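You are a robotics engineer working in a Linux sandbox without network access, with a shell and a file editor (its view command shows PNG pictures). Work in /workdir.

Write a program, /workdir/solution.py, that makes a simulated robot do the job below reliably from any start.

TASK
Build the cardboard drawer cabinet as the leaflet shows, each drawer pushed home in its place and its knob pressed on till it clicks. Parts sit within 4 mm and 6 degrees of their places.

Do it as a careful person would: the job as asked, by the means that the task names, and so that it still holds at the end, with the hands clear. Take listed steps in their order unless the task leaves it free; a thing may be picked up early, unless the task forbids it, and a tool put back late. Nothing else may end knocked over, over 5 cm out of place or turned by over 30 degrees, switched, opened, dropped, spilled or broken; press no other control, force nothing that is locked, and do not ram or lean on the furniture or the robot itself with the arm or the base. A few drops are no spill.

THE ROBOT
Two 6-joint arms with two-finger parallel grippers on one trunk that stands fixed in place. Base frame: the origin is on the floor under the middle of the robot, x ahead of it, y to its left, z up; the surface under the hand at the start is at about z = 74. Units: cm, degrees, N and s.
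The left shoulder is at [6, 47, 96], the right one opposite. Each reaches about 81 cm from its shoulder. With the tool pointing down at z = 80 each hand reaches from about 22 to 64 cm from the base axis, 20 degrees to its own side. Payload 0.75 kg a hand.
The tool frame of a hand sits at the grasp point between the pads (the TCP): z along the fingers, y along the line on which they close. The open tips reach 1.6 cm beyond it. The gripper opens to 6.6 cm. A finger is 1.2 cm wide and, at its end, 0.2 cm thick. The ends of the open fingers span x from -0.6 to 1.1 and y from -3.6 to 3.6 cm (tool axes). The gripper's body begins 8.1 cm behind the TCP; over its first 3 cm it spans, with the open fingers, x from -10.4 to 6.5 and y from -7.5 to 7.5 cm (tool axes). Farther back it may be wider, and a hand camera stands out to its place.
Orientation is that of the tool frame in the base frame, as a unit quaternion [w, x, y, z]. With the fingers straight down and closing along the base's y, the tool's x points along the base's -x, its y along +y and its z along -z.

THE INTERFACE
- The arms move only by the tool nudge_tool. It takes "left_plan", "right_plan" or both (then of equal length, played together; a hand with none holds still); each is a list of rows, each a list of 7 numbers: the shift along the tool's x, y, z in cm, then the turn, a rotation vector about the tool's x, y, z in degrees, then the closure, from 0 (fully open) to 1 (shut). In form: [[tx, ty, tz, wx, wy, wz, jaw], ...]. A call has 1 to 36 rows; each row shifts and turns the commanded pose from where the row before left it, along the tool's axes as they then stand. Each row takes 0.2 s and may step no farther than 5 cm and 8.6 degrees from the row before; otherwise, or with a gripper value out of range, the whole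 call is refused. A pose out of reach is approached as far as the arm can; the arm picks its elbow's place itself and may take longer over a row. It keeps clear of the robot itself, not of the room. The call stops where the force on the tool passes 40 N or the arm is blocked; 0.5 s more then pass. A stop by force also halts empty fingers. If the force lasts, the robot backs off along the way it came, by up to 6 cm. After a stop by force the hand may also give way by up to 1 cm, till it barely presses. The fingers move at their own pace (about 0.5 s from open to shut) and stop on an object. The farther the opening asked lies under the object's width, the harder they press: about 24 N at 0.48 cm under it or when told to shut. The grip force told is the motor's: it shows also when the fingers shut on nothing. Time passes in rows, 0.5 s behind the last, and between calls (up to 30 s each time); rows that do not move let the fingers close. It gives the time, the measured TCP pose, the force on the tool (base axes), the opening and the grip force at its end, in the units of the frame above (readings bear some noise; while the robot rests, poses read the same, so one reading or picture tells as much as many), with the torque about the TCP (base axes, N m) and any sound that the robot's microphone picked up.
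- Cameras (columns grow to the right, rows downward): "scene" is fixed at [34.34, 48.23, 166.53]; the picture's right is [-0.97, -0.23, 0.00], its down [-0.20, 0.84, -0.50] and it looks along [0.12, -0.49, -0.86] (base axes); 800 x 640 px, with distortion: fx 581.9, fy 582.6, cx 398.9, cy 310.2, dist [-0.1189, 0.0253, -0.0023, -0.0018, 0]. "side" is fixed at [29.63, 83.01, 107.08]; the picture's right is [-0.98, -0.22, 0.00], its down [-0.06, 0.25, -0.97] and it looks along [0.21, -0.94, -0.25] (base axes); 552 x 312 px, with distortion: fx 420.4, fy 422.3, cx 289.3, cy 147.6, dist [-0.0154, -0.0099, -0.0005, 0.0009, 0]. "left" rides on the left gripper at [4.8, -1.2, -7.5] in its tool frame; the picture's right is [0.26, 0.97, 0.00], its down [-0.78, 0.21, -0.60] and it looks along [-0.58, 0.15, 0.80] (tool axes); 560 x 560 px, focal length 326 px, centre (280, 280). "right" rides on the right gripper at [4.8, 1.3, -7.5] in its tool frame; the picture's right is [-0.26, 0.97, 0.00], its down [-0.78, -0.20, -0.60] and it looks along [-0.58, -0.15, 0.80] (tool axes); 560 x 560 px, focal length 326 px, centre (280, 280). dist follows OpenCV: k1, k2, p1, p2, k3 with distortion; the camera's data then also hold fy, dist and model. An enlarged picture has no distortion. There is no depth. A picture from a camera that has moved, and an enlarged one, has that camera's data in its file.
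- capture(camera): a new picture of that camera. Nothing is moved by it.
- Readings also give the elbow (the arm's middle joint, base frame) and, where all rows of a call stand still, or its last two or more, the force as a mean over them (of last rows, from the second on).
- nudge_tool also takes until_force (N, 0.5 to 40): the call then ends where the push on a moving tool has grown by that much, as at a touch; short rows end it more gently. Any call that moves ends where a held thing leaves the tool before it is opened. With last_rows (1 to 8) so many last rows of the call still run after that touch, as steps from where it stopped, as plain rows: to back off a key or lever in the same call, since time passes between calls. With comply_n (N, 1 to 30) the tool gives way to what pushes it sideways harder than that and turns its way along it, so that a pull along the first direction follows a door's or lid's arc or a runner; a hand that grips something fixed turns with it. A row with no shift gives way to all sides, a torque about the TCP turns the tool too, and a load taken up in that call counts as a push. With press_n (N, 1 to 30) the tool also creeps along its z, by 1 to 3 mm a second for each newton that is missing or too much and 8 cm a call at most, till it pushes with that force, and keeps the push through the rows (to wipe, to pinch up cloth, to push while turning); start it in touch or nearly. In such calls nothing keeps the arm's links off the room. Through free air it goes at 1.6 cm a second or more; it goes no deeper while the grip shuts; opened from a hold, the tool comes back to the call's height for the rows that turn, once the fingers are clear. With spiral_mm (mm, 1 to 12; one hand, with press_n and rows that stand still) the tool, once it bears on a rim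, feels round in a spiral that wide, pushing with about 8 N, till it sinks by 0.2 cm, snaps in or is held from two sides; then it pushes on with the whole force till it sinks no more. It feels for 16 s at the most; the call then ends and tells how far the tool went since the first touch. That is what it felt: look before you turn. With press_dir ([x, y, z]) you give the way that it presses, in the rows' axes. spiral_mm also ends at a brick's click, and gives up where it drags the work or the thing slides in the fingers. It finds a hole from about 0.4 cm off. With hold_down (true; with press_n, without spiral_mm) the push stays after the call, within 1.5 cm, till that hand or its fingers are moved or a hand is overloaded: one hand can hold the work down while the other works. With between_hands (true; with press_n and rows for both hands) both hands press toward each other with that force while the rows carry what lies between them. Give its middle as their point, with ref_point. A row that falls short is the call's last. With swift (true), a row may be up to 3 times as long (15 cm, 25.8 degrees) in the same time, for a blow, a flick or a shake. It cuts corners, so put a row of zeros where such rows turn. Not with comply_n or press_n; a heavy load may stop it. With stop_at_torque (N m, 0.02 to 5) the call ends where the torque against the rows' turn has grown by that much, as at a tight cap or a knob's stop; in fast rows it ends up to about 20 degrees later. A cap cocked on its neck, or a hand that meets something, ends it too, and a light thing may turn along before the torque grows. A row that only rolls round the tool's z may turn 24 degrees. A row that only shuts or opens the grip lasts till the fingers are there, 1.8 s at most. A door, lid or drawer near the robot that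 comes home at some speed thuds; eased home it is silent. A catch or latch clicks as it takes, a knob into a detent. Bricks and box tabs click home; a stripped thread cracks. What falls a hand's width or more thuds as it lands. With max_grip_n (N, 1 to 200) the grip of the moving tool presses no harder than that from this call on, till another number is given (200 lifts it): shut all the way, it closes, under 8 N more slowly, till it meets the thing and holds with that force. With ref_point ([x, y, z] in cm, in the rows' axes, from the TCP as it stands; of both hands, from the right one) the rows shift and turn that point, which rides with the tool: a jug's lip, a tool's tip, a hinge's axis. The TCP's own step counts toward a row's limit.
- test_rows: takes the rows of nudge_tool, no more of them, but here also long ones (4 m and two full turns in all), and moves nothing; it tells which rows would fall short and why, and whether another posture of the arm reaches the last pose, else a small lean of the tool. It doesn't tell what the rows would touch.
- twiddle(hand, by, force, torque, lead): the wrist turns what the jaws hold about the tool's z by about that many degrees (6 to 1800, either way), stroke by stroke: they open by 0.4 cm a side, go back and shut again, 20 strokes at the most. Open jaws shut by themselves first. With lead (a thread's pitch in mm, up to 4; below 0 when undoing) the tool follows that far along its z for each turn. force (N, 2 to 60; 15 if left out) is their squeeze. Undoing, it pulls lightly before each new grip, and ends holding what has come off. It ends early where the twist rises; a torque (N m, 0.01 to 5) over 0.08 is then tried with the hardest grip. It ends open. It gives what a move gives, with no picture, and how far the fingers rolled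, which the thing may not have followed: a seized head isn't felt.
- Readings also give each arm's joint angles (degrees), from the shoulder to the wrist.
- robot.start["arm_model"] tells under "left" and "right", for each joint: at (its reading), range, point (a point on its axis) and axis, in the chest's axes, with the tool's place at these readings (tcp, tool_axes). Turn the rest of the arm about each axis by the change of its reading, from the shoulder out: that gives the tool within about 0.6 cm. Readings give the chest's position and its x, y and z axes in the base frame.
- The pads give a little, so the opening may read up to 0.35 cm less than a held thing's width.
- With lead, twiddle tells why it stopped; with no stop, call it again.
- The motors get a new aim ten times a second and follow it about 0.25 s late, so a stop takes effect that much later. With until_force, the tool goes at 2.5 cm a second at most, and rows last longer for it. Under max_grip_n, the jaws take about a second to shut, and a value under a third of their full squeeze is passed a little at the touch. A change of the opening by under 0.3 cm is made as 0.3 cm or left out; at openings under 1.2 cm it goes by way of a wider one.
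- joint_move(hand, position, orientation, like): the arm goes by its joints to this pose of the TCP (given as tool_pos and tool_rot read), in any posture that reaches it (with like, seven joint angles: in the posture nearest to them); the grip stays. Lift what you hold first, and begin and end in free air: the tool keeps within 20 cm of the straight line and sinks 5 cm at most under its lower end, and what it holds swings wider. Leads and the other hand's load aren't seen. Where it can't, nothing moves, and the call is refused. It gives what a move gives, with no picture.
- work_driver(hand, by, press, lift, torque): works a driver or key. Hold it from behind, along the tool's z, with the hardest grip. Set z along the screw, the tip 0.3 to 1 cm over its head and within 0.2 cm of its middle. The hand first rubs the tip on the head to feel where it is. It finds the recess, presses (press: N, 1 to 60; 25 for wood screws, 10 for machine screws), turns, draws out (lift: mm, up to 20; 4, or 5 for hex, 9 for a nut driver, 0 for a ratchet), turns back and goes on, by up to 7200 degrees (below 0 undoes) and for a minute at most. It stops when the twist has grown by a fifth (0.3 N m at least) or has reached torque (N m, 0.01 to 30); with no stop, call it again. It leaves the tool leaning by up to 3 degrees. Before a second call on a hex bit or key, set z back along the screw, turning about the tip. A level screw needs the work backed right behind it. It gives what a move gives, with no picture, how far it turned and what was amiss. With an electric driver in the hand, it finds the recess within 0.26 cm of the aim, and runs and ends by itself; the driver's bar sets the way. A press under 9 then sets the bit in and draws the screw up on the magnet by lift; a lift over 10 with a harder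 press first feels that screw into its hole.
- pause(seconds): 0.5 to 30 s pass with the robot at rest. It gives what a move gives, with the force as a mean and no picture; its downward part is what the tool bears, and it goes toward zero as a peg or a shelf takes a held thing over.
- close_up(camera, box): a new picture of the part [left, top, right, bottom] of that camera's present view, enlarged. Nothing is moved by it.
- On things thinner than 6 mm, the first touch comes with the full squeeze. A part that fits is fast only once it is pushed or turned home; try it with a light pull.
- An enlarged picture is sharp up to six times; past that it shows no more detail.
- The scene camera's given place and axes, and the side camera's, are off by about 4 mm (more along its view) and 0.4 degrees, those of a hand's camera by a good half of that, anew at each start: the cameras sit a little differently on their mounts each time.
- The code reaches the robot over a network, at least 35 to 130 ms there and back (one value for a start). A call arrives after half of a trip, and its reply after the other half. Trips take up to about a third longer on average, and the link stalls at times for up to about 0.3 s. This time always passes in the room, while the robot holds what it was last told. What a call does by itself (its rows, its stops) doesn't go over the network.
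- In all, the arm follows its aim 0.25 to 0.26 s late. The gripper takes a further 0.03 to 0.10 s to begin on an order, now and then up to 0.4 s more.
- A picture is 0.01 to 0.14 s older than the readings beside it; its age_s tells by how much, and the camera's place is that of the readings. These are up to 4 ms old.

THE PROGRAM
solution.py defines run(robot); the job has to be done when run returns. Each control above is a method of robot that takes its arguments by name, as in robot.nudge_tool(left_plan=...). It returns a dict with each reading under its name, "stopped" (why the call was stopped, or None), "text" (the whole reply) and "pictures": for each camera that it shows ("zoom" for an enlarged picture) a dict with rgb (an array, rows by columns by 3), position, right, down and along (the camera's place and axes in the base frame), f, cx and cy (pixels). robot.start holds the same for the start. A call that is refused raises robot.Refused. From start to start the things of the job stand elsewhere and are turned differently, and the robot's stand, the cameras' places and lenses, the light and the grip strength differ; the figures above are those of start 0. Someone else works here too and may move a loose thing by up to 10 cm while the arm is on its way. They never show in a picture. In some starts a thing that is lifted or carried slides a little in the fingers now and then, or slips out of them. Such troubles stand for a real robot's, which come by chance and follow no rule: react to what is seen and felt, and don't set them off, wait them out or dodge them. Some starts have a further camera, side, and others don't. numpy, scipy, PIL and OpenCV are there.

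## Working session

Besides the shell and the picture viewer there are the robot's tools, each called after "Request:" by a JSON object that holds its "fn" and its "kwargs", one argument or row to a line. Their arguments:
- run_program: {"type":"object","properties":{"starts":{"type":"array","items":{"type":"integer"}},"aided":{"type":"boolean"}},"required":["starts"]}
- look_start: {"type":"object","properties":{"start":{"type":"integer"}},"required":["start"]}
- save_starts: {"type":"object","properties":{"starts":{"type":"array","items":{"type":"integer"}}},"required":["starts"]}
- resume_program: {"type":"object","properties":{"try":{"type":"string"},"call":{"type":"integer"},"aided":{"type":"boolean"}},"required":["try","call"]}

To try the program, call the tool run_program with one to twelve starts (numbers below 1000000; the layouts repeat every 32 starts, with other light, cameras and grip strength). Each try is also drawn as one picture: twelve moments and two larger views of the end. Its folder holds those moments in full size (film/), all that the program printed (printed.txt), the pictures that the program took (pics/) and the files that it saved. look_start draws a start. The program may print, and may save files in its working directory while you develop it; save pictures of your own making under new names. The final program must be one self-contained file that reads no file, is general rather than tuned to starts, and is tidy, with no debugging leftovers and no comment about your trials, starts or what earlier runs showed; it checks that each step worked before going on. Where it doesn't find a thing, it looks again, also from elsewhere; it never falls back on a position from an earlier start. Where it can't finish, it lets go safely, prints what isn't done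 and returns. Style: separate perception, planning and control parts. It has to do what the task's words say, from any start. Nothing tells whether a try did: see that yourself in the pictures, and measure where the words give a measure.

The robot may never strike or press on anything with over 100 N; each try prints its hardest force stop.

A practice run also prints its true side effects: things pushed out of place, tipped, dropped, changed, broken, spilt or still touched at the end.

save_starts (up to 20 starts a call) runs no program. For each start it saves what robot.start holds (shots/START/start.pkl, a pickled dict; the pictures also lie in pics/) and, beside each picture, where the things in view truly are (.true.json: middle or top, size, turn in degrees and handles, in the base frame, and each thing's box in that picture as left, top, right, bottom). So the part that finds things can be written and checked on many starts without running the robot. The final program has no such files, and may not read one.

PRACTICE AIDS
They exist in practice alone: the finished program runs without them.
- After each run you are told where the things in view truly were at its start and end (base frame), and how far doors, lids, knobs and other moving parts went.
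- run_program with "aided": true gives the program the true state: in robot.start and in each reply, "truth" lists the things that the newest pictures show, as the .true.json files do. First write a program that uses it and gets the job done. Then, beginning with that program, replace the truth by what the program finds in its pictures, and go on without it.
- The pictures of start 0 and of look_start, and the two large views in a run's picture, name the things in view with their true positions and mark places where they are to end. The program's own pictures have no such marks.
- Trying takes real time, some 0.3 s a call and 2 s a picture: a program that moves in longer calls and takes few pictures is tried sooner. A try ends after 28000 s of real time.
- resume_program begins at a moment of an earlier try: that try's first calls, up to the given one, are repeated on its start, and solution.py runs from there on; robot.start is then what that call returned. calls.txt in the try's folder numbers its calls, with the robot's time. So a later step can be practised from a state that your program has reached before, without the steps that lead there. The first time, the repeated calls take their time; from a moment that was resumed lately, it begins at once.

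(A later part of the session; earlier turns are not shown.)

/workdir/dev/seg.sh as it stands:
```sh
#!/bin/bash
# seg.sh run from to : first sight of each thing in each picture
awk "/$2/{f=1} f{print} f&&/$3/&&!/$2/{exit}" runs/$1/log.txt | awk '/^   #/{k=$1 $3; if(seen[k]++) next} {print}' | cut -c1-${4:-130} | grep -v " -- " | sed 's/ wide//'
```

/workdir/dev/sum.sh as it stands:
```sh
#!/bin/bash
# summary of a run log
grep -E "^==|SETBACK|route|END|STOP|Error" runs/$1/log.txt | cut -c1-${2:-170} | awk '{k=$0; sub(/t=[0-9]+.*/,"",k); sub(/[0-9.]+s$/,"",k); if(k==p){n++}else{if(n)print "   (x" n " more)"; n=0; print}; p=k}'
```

```bash
cd /workdir; dev/sum.sh 017_start0 130 | head -24; grep -v "^   #" runs/017_start0/log.txt | awk '/set out plinth/{f=1} f' | head -12 | cut -c1-150; tail -22 runs/017_start0/log.txt | grep -A1 "src/" | grep -v "^--" | grep File | cut -c1-100
```

```text
== find parts t=0 call=0 real=0
== set out plinth t=79 call=33 real=247
  route NONE 0.1s
   (x49 more)
  route pick l w1.49 tilt30 c0.8 | put down l w1.49 tilt29 c0.3,r w1.49 tilt10 c0.1[41. -8. 74.] | fit r w1.49 tilt9 c0.4 0.2s
  route pick l w1.49 tilt30 c0.8 | put down l w1.49 tilt30 c0.3,r w1.49 tilt20 c0.2[41. -0. 74.] | fit r w1.49 tilt19 c0.6 0.2s
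   (x2 more)
  route put down l w1.49 tilt28 c0.4,r w1.49 tilt19 c0.2[41. -0. 74.] | fit r w1.49 tilt19 c0.6 0.1s
   t=127 left STOP stopped in row 3 (left hand): the force on the tool passed its limit at 40 N (the readings are from after the s
!! SETBACK the left arm was stopped: stopped in row 3 (left hand): the force on the tool passed its limit at 40 N (the readings ar
== set out plinth t=127 call=47 real=294
  route put down l w1.49 tilt28 c0.4,r w1.49 tilt10 c0.1[41. -8. 74.] | fit r w1.49 tilt9 c0.4 0.1s
  route put down l w1.49 tilt28 c0.4,r w1.49 tilt19 c0.2[41. -0. 74.] | fit r w1.49 tilt19 c0.6 0.1s
   (x1 more)
  route put down l w1.49 tilt28 c0.4,r w1.49 tilt10 c0.1[41. -8. 74.] | fit r w1.49 tilt9 c0.4 0.1s
  route put down l w1.49 tilt28 c0.4,r w1.49 tilt19 c0.2[41. -0. 74.] | fit r w1.49 tilt20 c0.4 0.1s
  route put down l w1.49 tilt28 c0.3,r w1.49 tilt30 c0.4[41. -0. 74.] | fit r w1.49 tilt29 c1.0 0.1s
  route put down l w1.49 tilt28 c0.4,r w1.49 tilt10 c0.1[41. -8. 74.] | fit r w1.49 tilt10 c0.2 0.1s
  route put down l w1.49 tilt28 c0.4,r w1.49 tilt19 c0.2[41. -0. 74.] | fit r w1.49 tilt19 c0.3 0.0s
  route put down l w1.49 tilt28 c0.4,r w1.49 tilt19 c0.2[41. -0. 74.] | fit r w1.49 tilt19 c0.6 0.1s
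  route NONE 0.7s
  route put down l w1.49 tilt28 c0.3,r w1.49 tilt19 c0.2[41. -8. 74.] | fit r w1.49 tilt20 c0.7 0.1s
   t=131 left STOP stopped in row 5 (left hand): the force on the tool passed its limit at 40 N (the readings are from after the s
!! SETBACK the left arm was stopped: stopped in row 5 (left hand): the force on the tool passed its limit at 40 N (the readings ar
== set out plinth t=79 call=33 real=247
  route NONE 0.1s
  route NONE 0.0s
  route NONE 0.0s
  route NONE 0.0s
  route NONE 0.0s
  route NONE 0.1s
  route NONE 0.1s
  route NONE 0.1s
  route NONE 0.1s
  route NONE 0.1s
  route NONE 0.1s
  File "/workdir/src/i_motion.py", line 36, in try_to_go
  File "/workdir/src/h_control.py", line 116, in follow
  File "/workdir/src/h_control.py", line 83, in send
```

```bash
cd /workdir; dev/seg.sh 017_start12 "== back" "SETBACK" 120 | grep -v "found\|wall\|drawer\|roof" | head -60
```

```text
== back t=142 call=53 real=315
  route pick l w0.60 tilt45 c1.6 | fit l w0.60 tilt44 c1.6 0.1s
 pick back  t=142 call=53 real=315
   #26 left back s0.59 n298 c0.82 ok [-0.28 -0.31  0.28] [ 0.3 -1.8  0.5]
      surprise 33
    settle 0.19 -> 0.18 in 1
   #27 left back s0.61 n328 c0.87 ok [ 0.15  0.09 -0.  ] [ 0.4 -0.   0.6]
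    settle 0.16 -> 0.02 in 1
  close_on left back  t=154 call=60 real=329
    shut 0.48 of 0.60 off [-0.03  0.   -0.08]
   #28 left back(held) s0.79 n302 c0.95 ok [ 0.01  0.3  -0.03] [0.6 0.2 0.3]
  route fit l w0.60 tilt45 c1.6 0.1s
 fit back back  t=157 call=63 real=335
  post_watcher  back  t=161 call=64 real=339
    watcher ['right', 'left'] [28. -2. 92.]
   #29 right plinth s0.51 n468 c0.92 ok [ 0.06 -0.13 -0.21] [ 0.1 -0.1  0.6]
   #30 left plinth s0.58 n162 c0.89 ok [-0.02  0.05 -0.1 ] [-0.2  0.3  0.2]
   #31 scene plinth s0.80 n450 c0.94 ok [-0.01 -0.01  0.  ] [ 0.   0.1 -0. ]
   #32 side plinth s0.58 n464 c0.90 ok [-0.04  0.02  0.01] [ 0.1  0.1 -0. ]
   #29 right back(held) s0.82 n213 c0.87 ok [ 0.2   0.12 -0.03] [-0.3 -0.4 -0.1]
   #30 left back(held) s0.90 n302 c0.96 ok [-0.1  -0.09  0.03] [-0.2  0.6 -0.2]
   #31 scene back(held) s0.77 n261 c0.93 ok [-0.12 -0.04 -0.02] [ 0.2 -0.1  0.2]
   #32 side back(held) s0.81 n100 c0.93 ok [-0.1  -0.05  0.04] [ 0.  -0.1  0.3]
   #33 right plinth s0.48 n470 c0.88 ok [-0.01 -0.04 -0.04] [ 0.2  0.  -0.2]
   #34 left plinth s0.70 n132 c0.92 ok [-0.02  0.07 -0.02] [-0.1  0.2 -0. ]
   #33 right back(held) s0.86 n271 c0.78 ok [ 0.1   0.03 -0.  ] [-0.2  0.2  0.2]
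   #34 left back(held) s0.87 n296 c0.95 ok [-0.06 -0.01 -0.01] [ 0.1  0.1 -0.2]
    settle 0.38 -> 0.16 in 6
   #35 right plinth s0.44 n462 c0.87 ok [-0.04 -0.04 -0.01] [ 0.3 -0.   0. ]
   #36 left plinth s0.74 n139 c0.90 ok [-0.    0.04 -0.01] [-0.2 -0.3 -0. ]
   #35 right back(held) s0.76 n274 c0.77 ok [ 0.03  0.08 -0.01] [0.1 0.4 0. ]
   #36 left back(held) s0.72 n296 c0.89 ok [-0.03 -0.04 -0.  ] [-0.  -0.1 -0.1]
    settle 0.23 -> 0.11 in 4
   advance from [0.1  0.02 1.84 0.  ] call=84
   #37 right plinth s0.48 n458 c0.89 ok [-0.    0.02  0.  ] [ 0.2  0.1 -0.4]
   #38 left plinth s0.70 n144 c0.88 ok [-0.01  0.05 -0.05] [-0.1 -0.2  0.1]
   #39 scene plinth s0.74 n438 c0.93 ok [-0.01  0.05  0.02] [-0.   0.  -0.1]
   #37 right back(held) s0.75 n204 c0.79 ok [-0.08 -0.04  0.03] [-0.8  1.7 -0.3]
   #38 left back(held) s0.66 n291 c0.91 ok [-0.04 -0.04  0.02] [-0.  -0.4 -0.8]
   #39 scene back(held) s0.69 n224 c0.92 ok [-0.02  0.02 -0.02] [ 0.2 -0.1 -0.1]
   advanced to [0.36 0.11 0.63 0.  ] turn [-1.5  1.2 -0.1] short 0.89
   advance from [0.36 0.11 0.63 0.  ] call=88
   #40 right plinth s0.48 n449 c0.88 ok [0.06 0.13 0.01] [ 0.2  0.1 -0.6]
   #41 left plinth s0.72 n144 c0.89 ok [-0.05  0.11 -0.03] [-0.2 -0.1 -0.1]
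   #42 scene plinth s0.74 n437 c0.93 ok [-0.01  0.05  0.02] [-0.   0.  -0.1]
   #40 right back(held) s0.75 n205 c0.77 ok [-0.01 -0.03  0.01] [-0.4  1.3 -0.1]
   #41 left back(held) s0.68 n288 c0.87 ok [-0.04 -0.02  0.01] [-0.  -0.5 -0.8]
   #42 scene back(held) s0.68 n228 c0.91 ok [-0.03  0.01 -0.02] [ 0.2 -0.2 -0. ]
   advanced to [0.36 0.11 0.67 0.  ] turn [-1.2  0.3 -0. ] short 0.87
   #43 right plinth s0.47 n460 c0.89 ok [ 0.04 -0.01 -0.02] [ 0.1  0.1 -0.1]
   #44 left plinth s0.71 n137 c0.90 ok [-0.01  0.05 -0.  ] [-0.2 -0.  -0. ]
   #43 right back(held) s0.87 n271 c0.79 ok [0.3  0.07 0.02] [-0.3 -0.8  0.8]
      surprise 41
   #44 left back(held) s0.82 n283 c0.92 ok [ 0.08 -0.04 -0.01] [ 0.1 -1.1  1.2]
      surprise 45
    settle 0.28 -> 0.11 in 3
   advance from [0.06 0.09 1.89 0.  ] call=99
   #45 right plinth s0.37 n447 c0.88 ok [0.02 0.07 0.04] [ 0.   0.2 -0.3]
   #46 left plinth s0.61 n171 c0.90 ok [-0.05  0.05  0.18] [-1.5 -0.2  0.3]
      surprise 54
```

```bash
cd /workdir; wc -l src/*.py; ls runs | tail -8; cat dev/sum.sh; cat dev/seg.sh
```

```text
   235 src/a_geometry.py
   257 src/b_parts.py
   279 src/c_edges.py
   267 src/d_belief.py
   261 src/e1_search.py
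   188 src/e2_eyes.py
   103 src/e_search.py
    90 src/f_kinematics.py
    56 src/g2_site.py
   428 src/g_planner.py
   163 src/h_control.py
   113 src/i_motion.py
   130 src/j_scout.py
   285 src/k2_fitting.py
   113 src/k_skills.py
   140 src/l_job.py
  3108 total
014_start14
014_start5
015_start0
016_start0
017_start0
017_start12
017_start14
017_start5
#!/bin/bash
# summary of a run log
grep -E "^==|SETBACK|route|END|STOP|Error" runs/$1/log.txt | cut -c1-${2:-170} | awk '{k=$0; sub(/t=[0-9]+.*/,"",k); sub(/[0-9.]+s$/,"",k); if(k==p){n++}else{if(n)print "   (x" n " more)"; n=0; print}; p=k}'
#!/bin/bash
# seg.sh run from to : first sight of each thing in each picture
awk "/$2/{f=1} f{print} f&&/$3/&&!/$2/{exit}" runs/$1/log.txt | awk '/^   #/{k=$1 $3; if(seen[k]++) next} {print}' | cut -c1-${4:-130} | grep -v " -- " | sed 's/ wide//'
```

```bash
cd /workdir; cat src/h_control.py src/i_motion.py
```

```text
from g2_site import *  # dev

# =============================================================================
# Control, part 1: driving one arm along joint paths
# =============================================================================

ROW_SHIFT, ROW_TURN, ROW_JOINT = 4.4, 7.6 * DEG, 11 * DEG
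STIFFNESS = np.array([43, 265, 227, 10, 37, 10.4]) * 100  # of the joints, in N cm a radian
MOST_LEAD = 6 * DEG


def read_pose(reply, side):
    w, x, y, z = reply[side + "_tool_rot"]
    return pose(reply[side + "_tool_pos"], Rotation.from_quat([x, y, z, w]).as_matrix())


def gauge(point=FINGERTIP, span=6.0, along=(0, 0, 0)):
    """Weighs a step of the tool by how far it moves a point and what lies within the span round it; a shift along a direction counts less."""
    weights = np.diag([1, 1, 1, span, span, span])
    weights[:3, :3] -= 0.65 * np.outer(along, along)
    return weights @ step_map(shift(*point))


class Friction:
    """Learns for each joint how far its command has to lead it: a bias, plus a gap in the direction of travel."""

    def __init__(self):
        self.state = np.array([[0, -0.3, 0.1, 0, -0.2, 0], [0.1, 0.7, 0.4, 0.2, 0.25, 0.35]]).T * DEG
        self.doubt = np.array([np.diag([0.3, 0.12]) ** 2 * DEG**2] * 6)

    def lead(self, sense):
        return self.state[:, 0] + sense * self.state[:, 1]

    def travel(self, angle):
        self.doubt[:, 0, 0] += min(0.012 * angle, 0.4 * DEG) ** 2 + (0.02 * DEG) ** 2
        self.doubt[:, 1, 1] += min(0.002 * angle, 0.05 * DEG) ** 2

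    def upset(self):
        """Allows for a change of load."""
        self.doubt[:, 0, 0] += (0.4 * DEG) ** 2

    def learn(self, joint, sense, lead):
        h = np.array([1, sense])
        gain = self.doubt[joint] @ h / (h @ self.doubt[joint] @ h + (0.03 * DEG) ** 2)
        self.state[joint] += gain * (lead - h @ self.state[joint])
        self.state[joint, 1] = np.clip(self.state[joint, 1], 0.02 * DEG, 1.1 * DEG)
        self.doubt[joint] -= np.outer(gain, h @ self.doubt[joint])


class Arm:
    """One arm. Joint angles here are those that the motors read."""

    def __init__(self, robot, side):
        self.robot, self.side = robot, side
        self.kinematics = Kinematics(side, robot.start)
        self.friction = Friction()
        self.closure, self.clicks = 0.0, 0
        self.take(robot.start)
        self.rebase()

    def take(self, reply):
        self.read = read_pose(reply, self.side)
        self.q = self.kinematics.refine(self.kinematics.from_reading(reply[self.side + "_joint angles"]), self.read, reply[self.side + "_elbow"])
        self.stopped = reply.get("stopped")
        self.opening = reply[self.side + "_opening"]
        self.clicks += any(line.startswith("heard") and "click" in line for line in reply.get("text", "").splitlines())

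    def note(self, read):
        """Takes in a newer reading of the tool's pose alone."""
        self.read, self.q = read, self.kinematics.refine(self.q, read, None)

    def rebase(self):
        self.command, self.sense = self.q.copy(), np.zeros(6)
        self.aim = self.read

    def send(self, poses, **options):
        """Commands the poses, one a row; returns the last reply."""
        for first in range(0, len(poses), 36):
            rows = []
            for T in poses[first : first + 36]:
                step, self.aim = step_between(self.aim, T), T
                rows.append([*map(float, step[:3]), *map(float, step[3:] / DEG), float(self.closure)])
            reply = self.robot.nudge_tool(**{self.side + "_plan": rows}, **options)
            self.take(reply)
            if reply["stopped"]:
                self.rebase()
                break
        return reply

    def timed(self, path, pace):
        """Points on a joint path, one a row, that start and end gently; pace is the share of the top speed."""
        fine = [path[:1]] + [np.linspace(a, b, 2 + int(np.abs(b - a).max() / DEG))[1:] for a, b in zip(path, path[1:])]
        fine = np.concatenate(fine)
        poses = self.kinematics.tool(fine)
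        steps = step_between(poses[:-1], poses[1:])
        effort = np.max([np.linalg.norm(steps[:, :3], axis=1) / ROW_SHIFT, np.linalg.norm(steps[:, 3:], axis=1) / ROW_TURN, np.abs(np.diff(fine, axis=0)).max(1) / ROW_JOINT], axis=0)
        clock = np.concatenate([[0], np.cumsum(effort / pace + 1e-9)])
        speeds = np.ones(1)
        while speeds.sum() < clock[-1]:
            rows = np.arange(len(speeds) + 1)
            speeds = np.minimum(1, 0.4 * (1 + np.minimum(rows, rows[::-1])))
        marks = np.cumsum(speeds) / speeds.sum() * clock[-1]
        return np.column_stack([np.interp(marks, clock, joint) for joint in fine.T])

    def follow(self, path, pace=1.0, free=True, rest=1, **options):
        """Goes through the joint angles of the path. In free air the arm's lag teaches the friction model."""
        before = self.q
        points = self.timed(np.array([before, *path]), 0.9 * pace)
        self.friction.travel(np.abs(points[-1] - before).sum())
        commands, last = [], before
        for q in points:
            self.sense = np.clip(self.sense + (q - last) / (0.015 * DEG), -1, 1)
            commands.append(q + self.friction.lead(self.sense))
            last = q
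        commands, self.command = self.split([self.command, *commands]), commands[-1]
        reply = self.send(list(self.kinematics.tool(commands + commands[-1:] * rest)), **options)
        if free and not reply["stopped"]:
            for joint in np.flatnonzero(np.abs(self.sense) == 1):
                stuck = abs(self.q[joint] - before[joint]) < 0.25 * abs(last[joint] - before[joint])
                self.friction.learn(joint, self.sense[joint], self.command[joint] - self.q[joint] + stuck * self.sense[joint] * 0.08 * DEG)
        return reply

    def split(self, commands):
        """The commands after the first, with more put between those that are too far apart for a row."""
        rows = []
        for a, b in zip(commands, commands[1:]):
            distance, angle = gap_between(*self.kinematics.tool([a, b]))
            rows += list(np.linspace(a, b, 2 + int(max(distance / 4.8, angle / 8.3)))[1:])
        return rows

    def settle(self, q, within, weights, tries=6):
        """Corrects the joints until the weighted miss is small enough; the longer that takes, the more is let pass."""
        for attempt in range(tries + 1):
            slopes = weights @ self.kinematics.jacobian(q)
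            miss = np.linalg.norm(slopes @ (q - self.q))
            if miss < within * (1 + 0.3 * attempt) or attempt == tries:
                break
            matters = np.linalg.norm(slopes, axis=0) * np.abs(q - self.q) > 0.35 * miss
            if self.follow([np.where(matters, q, self.q)], rest=1)["stopped"]:
                break
        return miss

    def torques_for(self, force, q, point):
        """The joints' torques for a force at a point of the tool. The waist is weak, so the force across the arm is kept within its means."""
        T = self.kinematics.tool(q)
        levers = (T[:3, :3] @ (step_map(shift(*point)) @ self.kinematics.jacobian(q))[:3]).T
        across = unit(levers[0])
        for share in np.linspace(0, 1, 21):
            torques = levers @ (force - share * (force @ across) * across)
            if np.abs(torques / STIFFNESS).max() < MOST_LEAD:
                break
        return torques

    def bear(self, q, torques):
        """Commands the joints so far beyond q that they exert these torques if the arm is held there."""
        self.sense = np.clip(torques / 5, -1, 1)
        goal = q + self.friction.lead(self.sense) + torques / STIFFNESS
        commands, self.command = self.split(np.linspace(self.command, goal, 4)), goal
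        return self.send(list(self.kinematics.tool(commands + commands[-1:])))

    def grip(self, opening, **options):
        self.closure = float(np.clip(1 - opening / FULL_OPENING, 0, 1))
        return self.send([self.aim], **options)
from h_control import *  # dev

# =============================================================================
# Control, part 2: moving the true hands
# =============================================================================

STRAINED = spread(0.08, 0.25)


class Setback(Exception):
    """A step did not go as meant; it may be tried again."""


class Motion:
    def __init__(self, world, planner):
        self.world, self.planner = world, planner

    def watch(self, hand, may_stop=False):
        """To follow every move: ends the step if the arm was stopped or has lost its load."""
        hand.catch_up()
        if hand.load is not None and hand.arm.opening < hand.slack:
            thing = hand.load
            self.world.forget(thing)
            raise Setback(f"the {thing.kind.name} has slipped out of the {hand.side} hand")
        if hand.arm.stopped and not may_stop:
            raise Setback(f"the {hand.side} arm was stopped: {hand.arm.stopped}")

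    def try_to_go(self, hand, angles, opening=None):
        """Takes the hand to a posture on a free path; returns whether it got there."""
        for _ in range(3):
            path = self.planner.path(hand, angles, max(hand.arm.opening, opening or 0))
            if path is None:
                break
            if opening is not None:
                hand.arm.closure = 1 - opening / FULL_OPENING
            hand.arm.follow([q - hand.parent.offsets for q in path], 0.6 if hand.load is not None and hand.load.kind is PLINTH else 1.0)
            self.watch(hand)
            if np.abs(hand.angles - angles).max() < 5 * DEG:
                return True
            hand.arm.rebase()
        return False

    def go(self, hand, angles, opening=None):
        """The same, with the other arm moved away if it is in the way."""
        other = self.planner.other(hand)
        taken = Room(other.bodies(), None).clearance(arm_balls(hand, angles, max(hand.arm.opening, opening or 0)))[0] < 1.5
        if (taken and other.load is None) or not self.try_to_go(hand, angles, opening):
            if other.load is None:
                self.park(other)
            if not self.try_to_go(hand, angles, opening):
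                raise Setback(f"the {hand.side} arm finds no way")

    def make_room(self, stroke, load=()):
        """Parks the other hand if it is near the stroke's way."""
        other = self.planner.other(stroke.hand)
        if other.load is None and Room(other.bodies(), None).clearance(arm_balls(stroke.hand, stroke.angles, stroke.grasp.opening, load)).min() < 1.9:
            self.park(other)

    def park(self, hand):
        angles = self.planner.parking(hand)
        if np.abs(hand.angles - angles).max() > 6 * DEG:
            path = self.planner.path(hand, angles)
            if path is None:
                raise Setback(f"the {hand.side} arm finds no way out")
            hand.arm.follow([q - hand.parent.offsets for q in path])
            self.watch(hand)

    def readings_along(self, hand, poses):
        path, last = [hand.arm.q], hand.pose
        for T in poses:
            distance, angle = gap_between(last, T)
            for share in np.linspace(0, 1, 2 + int(max(distance, angle / 3)))[1:]:
                path.append(hand.reading_for(blend(last, T, share), path[-1]))
            last = T
        if not np.all(np.isfinite(path)):
            raise Setback(f"a pose is out of the {hand.side} arm's reach")
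        return path[1:]

    def glide(self, hand, *poses, pace=0.3, free=True, **options):
        """Moves the hand on straight lines through the poses; free is False if it may touch something."""
        hand.arm.follow(self.readings_along(hand, poses), pace, free, **options)
        self.watch(hand, "until_force" in options)

    def reach(self, hand, T, within, weights=gauge()):
        """Brings the hand to a pose in free air, as exactly as the weights ask."""
        if np.linalg.norm(weights[:3] @ step_between(hand.pose, T)) > 0.4:
            self.glide(hand, T)
        hand.arm.settle(self.readings_along(hand, [T])[-1], within, weights)
        self.watch(hand)

    @contextlib.contextmanager
    def pushing(self, hand, point):
        """For a hand whose point (tool axes) touches something: a function that pushes with a force and tells whether the hand stayed.
        The push is let off at the end."""
        arm, start = hand.arm, apply(hand.pose, point)

        def push(force):
            arm.bear(anchor, arm.torques_for(force, anchor + hand.parent.offsets, point))
            hand.loosen(STRAINED)
            self.watch(hand, True)
            return not arm.stopped and np.linalg.norm(apply(hand.pose, point) - start) < 1.5

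        anchor = arm.q
        try:
            yield push
        finally:
            arm.bear(arm.q, np.zeros(6))
            hand.loosen(9 * STRAINED)
            hand.catch_up()

    def grip(self, hand, opening, **options):
        hand.arm.grip(opening, **options)
        self.watch(hand)
```

```bash
cd /workdir; cat src/k_skills.py src/k2_fitting.py src/l_job.py
```

```text
from j_scout import *  # dev

# =============================================================================
# Control, part 4: picking, handing over and putting down, by sight
# =============================================================================


class Handling:
    def __init__(self, world, eyes, planner, motion, scout):
        self.world, self.eyes, self.planner, self.motion, self.scout = world, eyes, planner, motion, scout

    def measure_load(self, hand, views):
        return self.eyes.measure(views, hand.load, grip_doubt(hand.load, 0.5, 9, 2))

    def study_load(self, hand, cameras=()):
        """Measures how the part now lies in the fingers, and makes sure that it is there."""
        thing = hand.load
        thing.loosen(grip_doubt(thing, 0.08, 1.0, 0.4))
        for group in ([hand.side, *cameras], [hand.side, *self.eyes.fixed]):
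            if self.measure_load(hand, self.eyes.shots(group, [thing])):
                return
        if hand.slack < 0.1:
            self.world.forget(thing)
        raise Setback(f"the {thing.kind.name} is not to be seen in the {hand.side} hand")

    def close_on(self, hand, thing, grasp):
        """Shuts the fingers on the part, which is the hand's load from then on."""
        self.motion.grip(hand, 0.0, max_grip_n=grasp.squeeze)
        met = hand.arm.opening
        if not grasp.width - 0.3 < met < grasp.width + 0.3:
            self.motion.grip(hand, max(grasp.opening, min(met + 0.8, FULL_OPENING)))
            self.back_off(hand)
            raise Setback(f"the {hand.side} hand shut to {met:.1f} cm on the {thing.kind.name}")
        off = step_between(hand.pose, thing.pose @ grasp.pose)
        thing.reset(hand, moved(np.eye(4), off * [1, 0, 1, 0, 1, 0]) @ inverse(grasp.pose), np.zeros((6, 6)))
        thing.loosen(grip_doubt(thing, 0.15, 1.2))
        hand.load, hand.grasp, hand.slack = thing, grasp, max(met - 0.9, 0.4 * met)
        hand.arm.friction.upset()

    def let_go(self, hand):
        hand.load = None
        self.motion.grip(hand, hand.grasp.opening)
        hand.arm.friction.upset()

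    def back_off(self, hand, distance=HOVER):
        self.motion.glide(hand, hand.pose @ shift(z=-distance), free=False)

    def pick(self, thing, stroke):
        hand, grasp, world = stroke.hand, stroke.grasp, self.world
        self.motion.make_room(stroke, apply(inverse(grasp.pose), thing.kind.points))
        self.motion.go(hand, stroke.angles[0], grasp.opening)
        for distance, within in ((2.5, 0.15), (0.0, 0.12)):
            neighbours = [other for other in self.scout.around(thing.middle, 8) if other is not thing]
            self.scout.review([self.eyes.shoot(hand.side)], [thing, *neighbours[:3]])
            if thing.misses:
                raise Setback(f"the {thing.kind.name} is not where it was")
            shifted, turned = gap_between(stroke.part @ grasp.pose, thing.pose @ grasp.pose)
            stroke = next(picks(hand, thing.kind, thing.pose, world.obstacles([thing]), world.table, [grasp]), None)
            if stroke is None or shifted > 1.5 or turned > 15:
                raise Setback(f"the {thing.kind.name} lies otherwise than it seemed")
            self.motion.reach(hand, thing.pose @ grasp.pose @ shift(z=-distance), within)
        self.close_on(hand, thing, grasp)
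        self.motion.glide(hand, lifted(hand.pose, (0, 0, stroke.lift + 0.5 * (thing is world.plinth))), pace=0.25)
        self.study_load(hand)

    def tell_direction(self, hand):
        """Shows a part that may be the wrong way round to the scene camera."""
        self.motion.park(self.planner.other(hand))
        angles = self.planner.showing(hand, "scene")
        if angles is not None:
            self.motion.go(hand, angles)
            self.study_load(hand, ["scene"])

    def hand_over(self, thing, giving, taking):
        giver, taker, grasp = giving.hand, taking.hand, taking.grasp
        self.motion.go(giver, giving.angles[1])
        self.study_load(giver, ["scene"])
        waiting = taker.arm.kinematics.nearest(thing.pose @ grasp.pose @ shift(z=-HOVER - 1), taking.angles[0])
        if not np.isfinite(strain(taker, waiting)):
            raise Setback(f"the {thing.kind.name} has moved in the fingers")
        self.motion.go(taker, waiting, grasp.opening)
        for distance, within in ((3.0, 0.15), (0.0, 0.1)):
            if not self.measure_load(giver, [self.eyes.shoot(taker.side)]):
                raise Setback(f"the {taker.side} hand does not see the {thing.kind.name}")
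            self.motion.reach(taker, thing.pose @ grasp.pose @ shift(z=-distance), within)
        self.close_on(taker, thing, grasp)
        self.let_go(giver)
        self.back_off(giver, HOVER + 1)
        self.study_load(taker, [giver.side])
        self.motion.park(giver)

    def put_down(self, thing, stroke):
        hand = stroke.hand
        self.motion.make_room(stroke, apply(thing.local, thing.kind.points))
        self.motion.go(hand, stroke.angles[2])
        self.study_load(hand, self.eyes.fixed)
        T = stroke.part @ inverse(thing.local)
        self.motion.reach(hand, lifted(T, (0, 0, 1.2)), 0.2)
        self.motion.glide(hand, lifted(T, (0, 0, -0.25)), pace=0.1, free=False)
        self.let_go(hand)
        thing.reset(None, stroke.part, resting_doubt(thing.kind, stroke.part, 0.4, 2.5, 0.02, 0.1))
        self.back_off(hand)
        self.scout.review(self.eyes.shots([hand.side, "scene"], [thing]), [thing])

    def set_aside(self, hand):
        """Puts what the hand holds on a free piece of the table, if need be on its edge."""
        thing, obstacles = hand.load, self.world.obstacles([hand.load])
        held = replace(hand.grasp, pose=inverse(thing.local))
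        for steady in (True, False):
            step = self.planner.put_down(thing.kind, hand, held, hand, held, obstacles, steady)
            if step is not None:
                return self.put_down(thing, step.strokes[0])
        raise Setback(f"there is nowhere to put the {thing.kind.name}")
from k_skills import *  # dev

# =============================================================================
# Control, part 5: fitting the parts into the cabinet
# =============================================================================

SHIFT_TOLERANCE, TURN_TOLERANCE = 0.36, 4.5
HOLDING_FORCE, PRESSING_FORCES = 27.0, (3, 6, 9, 12, 15, 18, 22)


class Insertion:
    """A held part on its way into its place. Points are shifts from that place, in its host's axes."""

    def __init__(self, thing, place, host, stroke, cameras):
        self.thing, self.place, self.host, self.stroke, self.cameras = thing, place, host, stroke, cameras
        self.hand = stroke.hand
        self.look, self.gate, self.release = np.array(stroke.entry[1:])
        self.way = np.rint(unit(self.release - self.gate))
        ahead = apply(stroke.part, thing.kind.points) @ self.way
        self.front = thing.kind.points[ahead > ahead.max() - 0.5].mean(0)

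    @property
    def direction(self):
        return self.host.pose[:3, :3] @ self.way

    @property
    def gauge(self):
        """What counts when aiming: where the part's leading end is across the way."""
        return gauge(apply(self.thing.local, self.front), np.clip(0.7 * self.thing.shape.radius, 1.5, 6), self.direction @ self.hand.pose[:3, :3])

    def tool_at(self, point):
        return self.host.pose @ pose(point) @ self.stroke.part @ inverse(self.thing.local)

    def short_of(self, point):
        """How far the part, or one end of it, is still short of the point."""
        points = self.thing.kind.points
        return np.max((apply(pose(point) @ self.stroke.part, points) - apply(inverse(self.host.pose) @ self.thing.pose, points)) @ self.way)


class Skills(Handling):
    def look_at_work(self, cameras, *things):
        """New views of the things, with the cabinet's frame measured in them."""
        world = self.world
        views = self.eyes.shots(cameras, things)
        found = [self.eyes.measure(views, world.plinth, shifting_leeway(world.plinth))]
        found += [self.eyes.measure(views, part, 4 * play_of(part)) for part in world.frame()]
        if found[0] is False and not any(found):
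            world.plinth.misses += 1
            raise Setback("the cabinet is not where it was")
        return views

    def compare(self, hand, host, cameras, slide=0.04, swing=0.5):
        """Measures the held part and what it goes onto in the same pictures."""
        hand.load.loosen(grip_doubt(hand.load, slide, swing, 0.4 * swing))
        views = self.look_at_work(cameras, hand.load, host)
        if host.kind in DRAWERS.values():
            self.eyes.measure(views, host, 4 * play_of(host))
        if not self.measure_load(hand, views):
            self.study_load(hand)

    def post_watcher(self, stroke, thing, T):
        """Brings the other hand to where it sees a part at T, at the stroke's end; returns the cameras to work with."""
        watcher = self.planner.other(stroke.hand)
        angles = self.planner.watching(watcher, stroke, thing, T)
        if angles is not None and (np.abs(angles - watcher.angles).max() < DEG or self.motion.try_to_go(watcher, angles, FULL_OPENING)):
            return [watcher.side, stroke.hand.side]
        self.motion.park(watcher)
        return [stroke.hand.side, *self.eyes.fixed]

    def line_up(self, thing, place, stroke):
        """Brings the part before its place, on a stroke for the way that it really lies in the fingers."""
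        hand, world, host = stroke.hand, self.world, self.world.host_of(place)
        for _ in range(3):
            self.motion.go(hand, stroke.angles[0])
            cameras = self.post_watcher(stroke, thing, host.pose @ pose(stroke.entry[2]) @ stroke.part)
            self.compare(hand, host, cameras + self.eyes.fixed, 0.1, 1.2)
            held = replace(hand.grasp, pose=inverse(thing.local))
            strokes = list(itertools.islice(fittings(hand, place, host.pose, world.obstacles([thing]), world.table, [held]), 12))
            if not strokes:
                break
            stroke = min(strokes, key=lambda stroke: stroke.cost + 3 * np.abs(stroke.angles[0] - hand.angles).max())
            distance, angle = gap_between(hand.pose, hand.arm.kinematics.tool(stroke.angles[0]))
            if distance < 2.5 and angle < 12:
                return Insertion(thing, place, host, stroke, cameras)
        raise Setback(f"the {thing.kind.name} does not go in as it is held")

    def aim(self, insertion, point, within=0.07):
        """Brings the part to a point in free air, and looks again as long as that takes more than a small correction."""
        hand = insertion.hand
        for _ in range(3):
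            self.compare(hand, insertion.host, insertion.cameras)
            T, front = insertion.tool_at(point()), apply(insertion.thing.local, insertion.front)
            astray = np.linalg.norm(np.cross(apply(T, front) - apply(hand.pose, front), insertion.direction))
            self.motion.reach(hand, T, within, insertion.gauge)
            if astray < 4 * within:
                break

    def advance(self, insertion, *points):
        """Moves the part on through the points, touching as it may, and measures where it has got to."""
        self.motion.glide(insertion.hand, *map(insertion.tool_at, points), pace=0.12, free=False)
        self.world.jostle([insertion.host])
        self.compare(insertion.hand, insertion.host, insertion.cameras + ["scene"], 0.12, 2.0)

    def lean_of_back(self):
        back = self.world.part_at("back")
        corners = apply(back.local, back.shape.vertices)
        return Y * (corners[corners[:, 2] > UPPER_FLOOR, 1].mean() - BACK_LINE)

    def lower(self, insertion):
        """Sets a panel into its slots. The roof first catches the back's top edge and then sets it upright."""
        kind, release = insertion.thing.kind, insertion.release
        self.aim(insertion, lambda: insertion.gate + (kind is ROOF and self.lean_of_back()))
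        catch = [self.lean_of_back() + 0.25 * Z, 0.2 * Z] if kind is ROOF else []
        self.advance(insertion, *catch, release - 0.12 * Z)
        if 0.25 < insertion.short_of(release) < 0.9:
            self.advance(insertion, release - 0.45 * Z)
        return insertion.short_of(release) < (0.45 if kind in (DECK, ROOF) else 0.65)

    def slide(self, insertion):
        """Guides a drawer between its rails, a little above the floor, and sets it down part of the way in."""
        self.aim(insertion, lambda: insertion.gate)
        entered, release = insertion.gate + (0, 2.1, -0.1), insertion.release
        self.advance(insertion, entered)
        if insertion.short_of(entered) > 0.6:
            return False
        self.advance(insertion, release + 0.25 * Z, release)
        return insertion.short_of(release) < 1.2

    def press(self, insertion):
        """Puts a knob on its peg and presses it till it clicks, while the other hand holds the cabinet down."""
        hand, gate, clicks = insertion.hand, insertion.gate, insertion.hand.arm.clicks
        self.aim(insertion, lambda: gate - 0.3 * Y)
        with self.holding_down(insertion):
            for _ in range(8):
                self.aim(insertion, lambda: gate, 0.04)
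                self.advance(insertion, -0.25 * Y)
                if hand.arm.clicks == clicks and insertion.short_of(insertion.release) < PEG_LENGTH - 0.12:
                    with self.motion.pushing(hand, apply(insertion.thing.local, insertion.front)) as push:
                        for force in PRESSING_FORCES:
                            if not push(force * insertion.direction) or hand.arm.clicks > clicks:
                                break
                if hand.arm.clicks > clicks:
                    break
                self.motion.glide(hand, insertion.tool_at(gate - 0.2 * Y), pace=0.12, free=False)
            else:
                return False
            self.compare(hand, insertion.host, insertion.cameras, 0.12, 2.0)
            self.leave(insertion)
        return True

    @contextlib.contextmanager
    def holding_down(self, insertion):
        """Lets the other hand's shut fingers press on the front of the roof."""
        hand, roof = self.planner.other(insertion.hand), self.world.part_at("roof")
        stroke = self.planner.holding(hand, roof, insertion.stroke, insertion.thing.middle)
        if stroke is None or not self.motion.try_to_go(hand, stroke.angles[0], 0.0):
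            raise Setback("the cabinet cannot be held down")
        self.look_at_work([hand.side], roof)
        T = roof.pose @ stroke.grasp.pose
        self.motion.glide(hand, lifted(T, 1.0 * Z))
        self.motion.glide(hand, lifted(T, -0.4 * Z), pace=0.1, free=False)
        insertion.cameras = [insertion.hand.side, hand.side, *self.eyes.fixed]
        try:
            with self.motion.pushing(hand, FINGERTIP) as push:
                if not all(push(-share * HOLDING_FORCE * Z) for share in (0.3, 0.65, 1.0)):
                    raise Setback("the hand does not stay on the roof")
                self.world.jostle([insertion.host])
                yield
        finally:
            self.motion.glide(hand, lifted(hand.pose, 1.5 * Z), stroke.hand.arm.kinematics.tool(stroke.angles[0]), free=False)

    def leave(self, insertion):
        insertion.thing.detach(insertion.host, np.zeros((6, 6)))
        self.let_go(insertion.hand)
        self.back_off(insertion.hand)

    def fit(self, thing, place, stroke):
        insertion = self.line_up(thing, place, stroke)
        hand, look, gate = insertion.hand, insertion.look, insertion.gate
        insert = self.press if thing.kind is KNOB else self.slide if thing.kind in DRAWERS.values() else self.lower
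        for _ in range(3):
            self.motion.glide(hand, insertion.tool_at(look), insertion.tool_at((look + gate) / 2))
            if insert(insertion):
                break
            way_out = insertion.short_of(insertion.release) + gate @ insertion.way - insertion.release @ insertion.way
            self.motion.glide(hand, lifted(hand.pose, (min(way_out, 0) - 0.5) * insertion.direction), pace=0.15, free=False)
        else:
            raise Setback(f"the {thing.kind.name} does not go in")
        if hand.load is not None:
            self.leave(insertion)
        self.inspect(thing, place, insertion.stroke.part, insertion.cameras)

    def inspect(self, thing, place, T, cameras):
        """Measures a part that was let go in the cabinet. It counts as built if it lies at T, or is a drawer on its way there."""
        world, host, middle = self.world, self.world.host_of(place), pose(thing.shape.middle)
        is_drawer = thing.kind in DRAWERS.values()
        thing.place = None
        world.jostle([host])
        thing.reset(host, shift(y=((thing.local - T) @ middle)[1, 3]) @ T, carried(spread(0.12, 1.5), inverse(middle)))
        leeway = carried(spread(0.6, 7), inverse(middle))
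        found = self.eyes.measure(self.look_at_work(cameras + self.eyes.fixed, thing, host), thing, leeway)
        off = ((thing.local - T) @ middle)[:3, 3]
        sliding = 5.0 if is_drawer else 0.7 if thing.kind in (BACK, ROOF) else 0.3 if thing.kind is WALL else 0.0
        seated = np.linalg.norm(off / (SHIFT_TOLERANCE + sliding * Y)) < 1 and gap_between(T, thing.local)[1] < TURN_TOLERANCE + 2 * (thing.kind is BACK)
        if thing.kind is not KNOB and not (found and seated):
            thing.detach(None, leeway / 9)
            thing.misses = 0 if found else 1
            raise Setback(f"the {place.name} does not sit in its place")
        thing.place, thing.firm = place, thing.kind in (WALL, KNOB)
        if thing.firm:
            thing.reset(host, T, np.zeros((6, 6)))
        world.rebuild()

    def push_home(self, drawer):
        """Pushes a drawer's front, with a fingertip on either side of its peg, till it is home and no farther."""
        world, place, host, short = self.world, drawer.place, drawer.parent, max(-offset_of(drawer)[1], 0.6)
        pushing = replace(place, entries=[[(0, -short - 3.5, 1.0), (0, -short - 2, 0), (0, -short - 1, 0), (0, 0, 0)]])
        options = [next(fittings(hand, pushing, host.pose, world.obstacles([drawer]), world.table, PUSHES), None) for hand in world.hands.values()]
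        stroke = min(filter(None, options), key=lambda stroke: stroke.cost + np.abs(stroke.angles[0] - stroke.hand.angles).max(), default=None)
        if stroke is None:
            raise Setback(f"no hand can push the {place.name} home")
        hand = stroke.hand

        def tool_at(point):
            return host.pose @ pose(point) @ place.pose @ stroke.grasp.pose

        def still_out():
            if not self.eyes.measure(self.look_at_work(cameras, drawer, host), drawer, 4 * play_of(drawer)):
                raise Setback(f"the {place.name} is not to be seen")
            return -offset_of(drawer)[1]

        self.motion.go(hand, stroke.angles[0], stroke.grasp.opening)
        cameras = self.post_watcher(stroke, drawer, drawer.pose)
        for point in pushing.entries[0][1:3]:
            still_out()
            self.motion.reach(hand, tool_at(point), 0.12)
        T = tool_at(-0.55 * Y)
        for _ in range(5):
            self.motion.glide(hand, T, pace=0.12, free=False)
            touched = (inverse(host.pose) @ hand.pose @ inverse(stroke.grasp.pose) - place.pose)[1, 3]
            drawer.local = shift(y=max(min(touched, 0) - offset_of(drawer)[1], 0)) @ drawer.local
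            world.jostle([drawer])
            left = still_out()
            if left < 0.13:
                break
            T = lifted(hand.pose, (left - 0.03) * host.pose[:3, 1])
        self.back_off(hand)
        self.inspect(drawer, place, place.pose, cameras)

    def straighten(self, roof):
        """Takes the roof by its handle and shifts it to its place, which also sets the back upright."""
        world, place = self.world, roof.place
        handles = [grasp for grasp in ROOF.grasps if grasp.pose[2, 3] > 2]
        options = [next(picks(hand, ROOF, roof.pose, world.obstacles([roof]), world.table, handles), None) for hand in world.hands.values()]
        stroke = min(filter(None, options), key=lambda stroke: stroke.cost, default=None)
        if stroke is None:
            raise Setback("no hand can take the roof's handle")
        hand, grasp = stroke.hand, stroke.grasp
        self.motion.go(hand, stroke.angles[0], grasp.opening)
        cameras = self.post_watcher(stroke, roof, roof.pose)
        for distance in (2.5, 0.0):
            self.look_at_work(cameras, roof)
            self.motion.reach(hand, roof.pose @ grasp.pose @ shift(z=-distance), 0.12)
        self.close_on(hand, roof, grasp)
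        roof.place = None
        insertion = Insertion(roof, place, world.plinth, replace(stroke, part=place.pose, entry=place.entries[0]), cameras)
        self.compare(hand, world.plinth, cameras, 0.1, 1.2)
        self.advance(insertion, insertion.release + 0.1 * Z, insertion.release)
        self.leave(insertion)
        self.inspect(roof, place, place.pose, cameras)

    def look_over(self):
        """Measures the frame and the drawers once more, from afar and from the front."""
        world, plinth = self.world, self.world.plinth
        drawers = [thing for thing in world.built() if thing.kind in DRAWERS.values()]
        self.scout.clear_view()
        world.jostle(drawers)
        for hand in world.hands.values():
            toward = heading(-plinth.pose[:3, 1]) + (-50 if hand.side == "left" else 50)
            angles = self.planner.viewpoint(hand, apply(plinth.pose, (0, -3, 8)), 28, (toward - 15, toward, toward + 15), (30, 40, 50))
            cameras = [hand.side] if angles is not None and self.motion.try_to_go(hand, angles) else []
            views = self.look_at_work(cameras + self.eyes.fixed, plinth, *world.frame())
            for drawer in drawers:
                self.eyes.measure(views, drawer, 9 * play_of(drawer))
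            self.motion.park(hand)
from k2_fitting import *  # dev

# =============================================================================
# The job
# =============================================================================

ATTEMPTS, TOUCH_UPS = 14, 6


@dataclass
class Task:
    name: str
    action: object
    touch_up: bool = False


class Job:
    def __init__(self, robot):
        self.robot = robot
        world = self.world = World({side: Arm(robot, side) for side in ("left", "right")}, robot.start)
        world.table = Table()
        self.eyes, self.planner = Eyes(robot, world), Planner(world)
        self.motion = Motion(world, self.planner)
        self.scout = Scout(world, self.eyes, self.planner, self.motion)
        self.skills = Skills(world, self.eyes, self.planner, self.motion, self.scout)
        self.shunned, self.tries = [], collections.Counter()
        self.surveyed, self.site, self.checked = False, None, False

    def survey(self):
        self.scout.survey()
        self.surveyed = True

    def carry(self, thing, plan):
        """Follows the route that plan() gives, planned anew after each step, up to its last stroke, which it returns."""
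        for _ in range(8):
            route = plan()
            if route is None:
                thing.misses += thing.loose
                raise Setback(f"there is no way to move the {thing.kind.name}")
            action, strokes = route[0].action, route[0].strokes
            if action == "fit":
                return strokes[0]
            with self.blaming(strokes[-1].grasp):
                if action == "pick":
                    self.skills.pick(thing, *strokes)
                elif action == "hand over":
                    self.skills.hand_over(thing, *strokes)
                else:
                    self.skills.put_down(thing, strokes[0])
            if action == "pick" and not thing.certain:
                self.skills.tell_direction(strokes[0].hand)
        raise Setback(f"the {thing.kind.name} gets nowhere")

    @contextlib.contextmanager
    def blaming(self, grasp):
        """If what is done within fails, the grasp is less likely to be chosen again."""
        self.shunned.append(grasp)
        yield
        self.shunned.pop()

    def set_plinth(self):
        plinth = self.world.plinth
        site = choose_site(self.world, self.planner)
        if site is None:
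            raise Setback("there is no room to build in")
        if not plinth.loose or gap_between(site, plinth.pose)[0] > 1e-3:
            self.skills.put_down(plinth, self.carry(plinth, lambda: self.planner.route_to_rest(plinth, site, self.shunned)))
        self.site = site

    def part_for(self, place):
        """The part that is in a hand already, else the nearest one that can be brought to the place."""
        world = self.world
        for hand in world.hands.values():
            if hand.load is not None and hand.load.kind is place.kind:
                return hand.load
            if hand.load is not None:
                self.skills.set_aside(hand)
        if not world.loose(place.kind):
            self.scout.hunt(place.kind)
        parts = sorted(world.loose(place.kind), key=lambda thing: np.linalg.norm(thing.middle - world.plinth.middle))
        return next((thing for thing in parts[:-1] if self.planner.route_to_place(thing, place, self.shunned)), parts[-1])

    def fill(self, place):
        thing = self.part_for(place)
        stroke = self.carry(thing, lambda: self.planner.route_to_place(thing, place, self.shunned))
        with self.blaming(stroke.hand.grasp):
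            self.skills.fit(thing, place, stroke)

    def check(self):
        self.skills.look_over()
        self.checked = True

    def tasks(self):
        """What is still to be done as things now stand, the most pressing first."""
        world, skills, tasks = self.world, self.skills, []
        if not self.surveyed:
            return [Task("find the parts", self.survey), Task("build the cabinet", None)]
        if self.site is None or (not world.built() and gap_between(self.site, world.plinth.pose)[0] > 3):
            tasks.append(Task("set out the plinth", self.set_plinth))
        for thing in world.built() if all(hand.load is None for hand in world.hands.values()) else ():
            if thing.kind is ROOF and abs(offset_of(thing)[1]) > 0.24:
                tasks.append(Task("straighten the roof", functools.partial(skills.straighten, thing), True))
            if thing.kind in DRAWERS.values() and offset_of(thing)[1] < -0.2:
                tasks.append(Task(f"push the {thing.place.name} home", functools.partial(skills.push_home, thing), True))
        tasks += [Task(f"fit the {place.name}", functools.partial(self.fill, place)) for place in LEAFLET if world.part_at(place.name) is None]
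        return tasks if self.checked else tasks + [Task("check the cabinet", self.check)]

    def work(self):
        """Does one task after the other. A touch-up that keeps failing is left; any other task that does ends the work."""
        while task := next((task for task in self.tasks() if not task.touch_up or self.tries[task.name] < TOUCH_UPS), None):
            if self.tries[task.name] == ATTEMPTS:
                break
            self.attempt(task.name, task.action)

    def attempt(self, name, action):
        self.tries[name] += 1
        self.checked = False
        try:
            if self.surveyed:
                self.scout.make_sure()
            action()
        except Setback as setback:
            print(f"Could not {name} this time: {setback}")

    def wind_up(self):
        """Leaves the hands empty and clear, and says what is not done."""
        for hand in self.world.hands.values():
            with contextlib.suppress(Setback):
                if hand.load is not None:
                    self.skills.set_aside(hand)
            with contextlib.suppress(Setback):
                self.motion.park(hand)
        undone = [task.name for task in self.tasks()]
        print("Not done: " + ", ".join(undone) if undone else "The cabinet is built.")


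def run(robot):
    job = Job(robot)
    job.work()
    job.wind_up()
```

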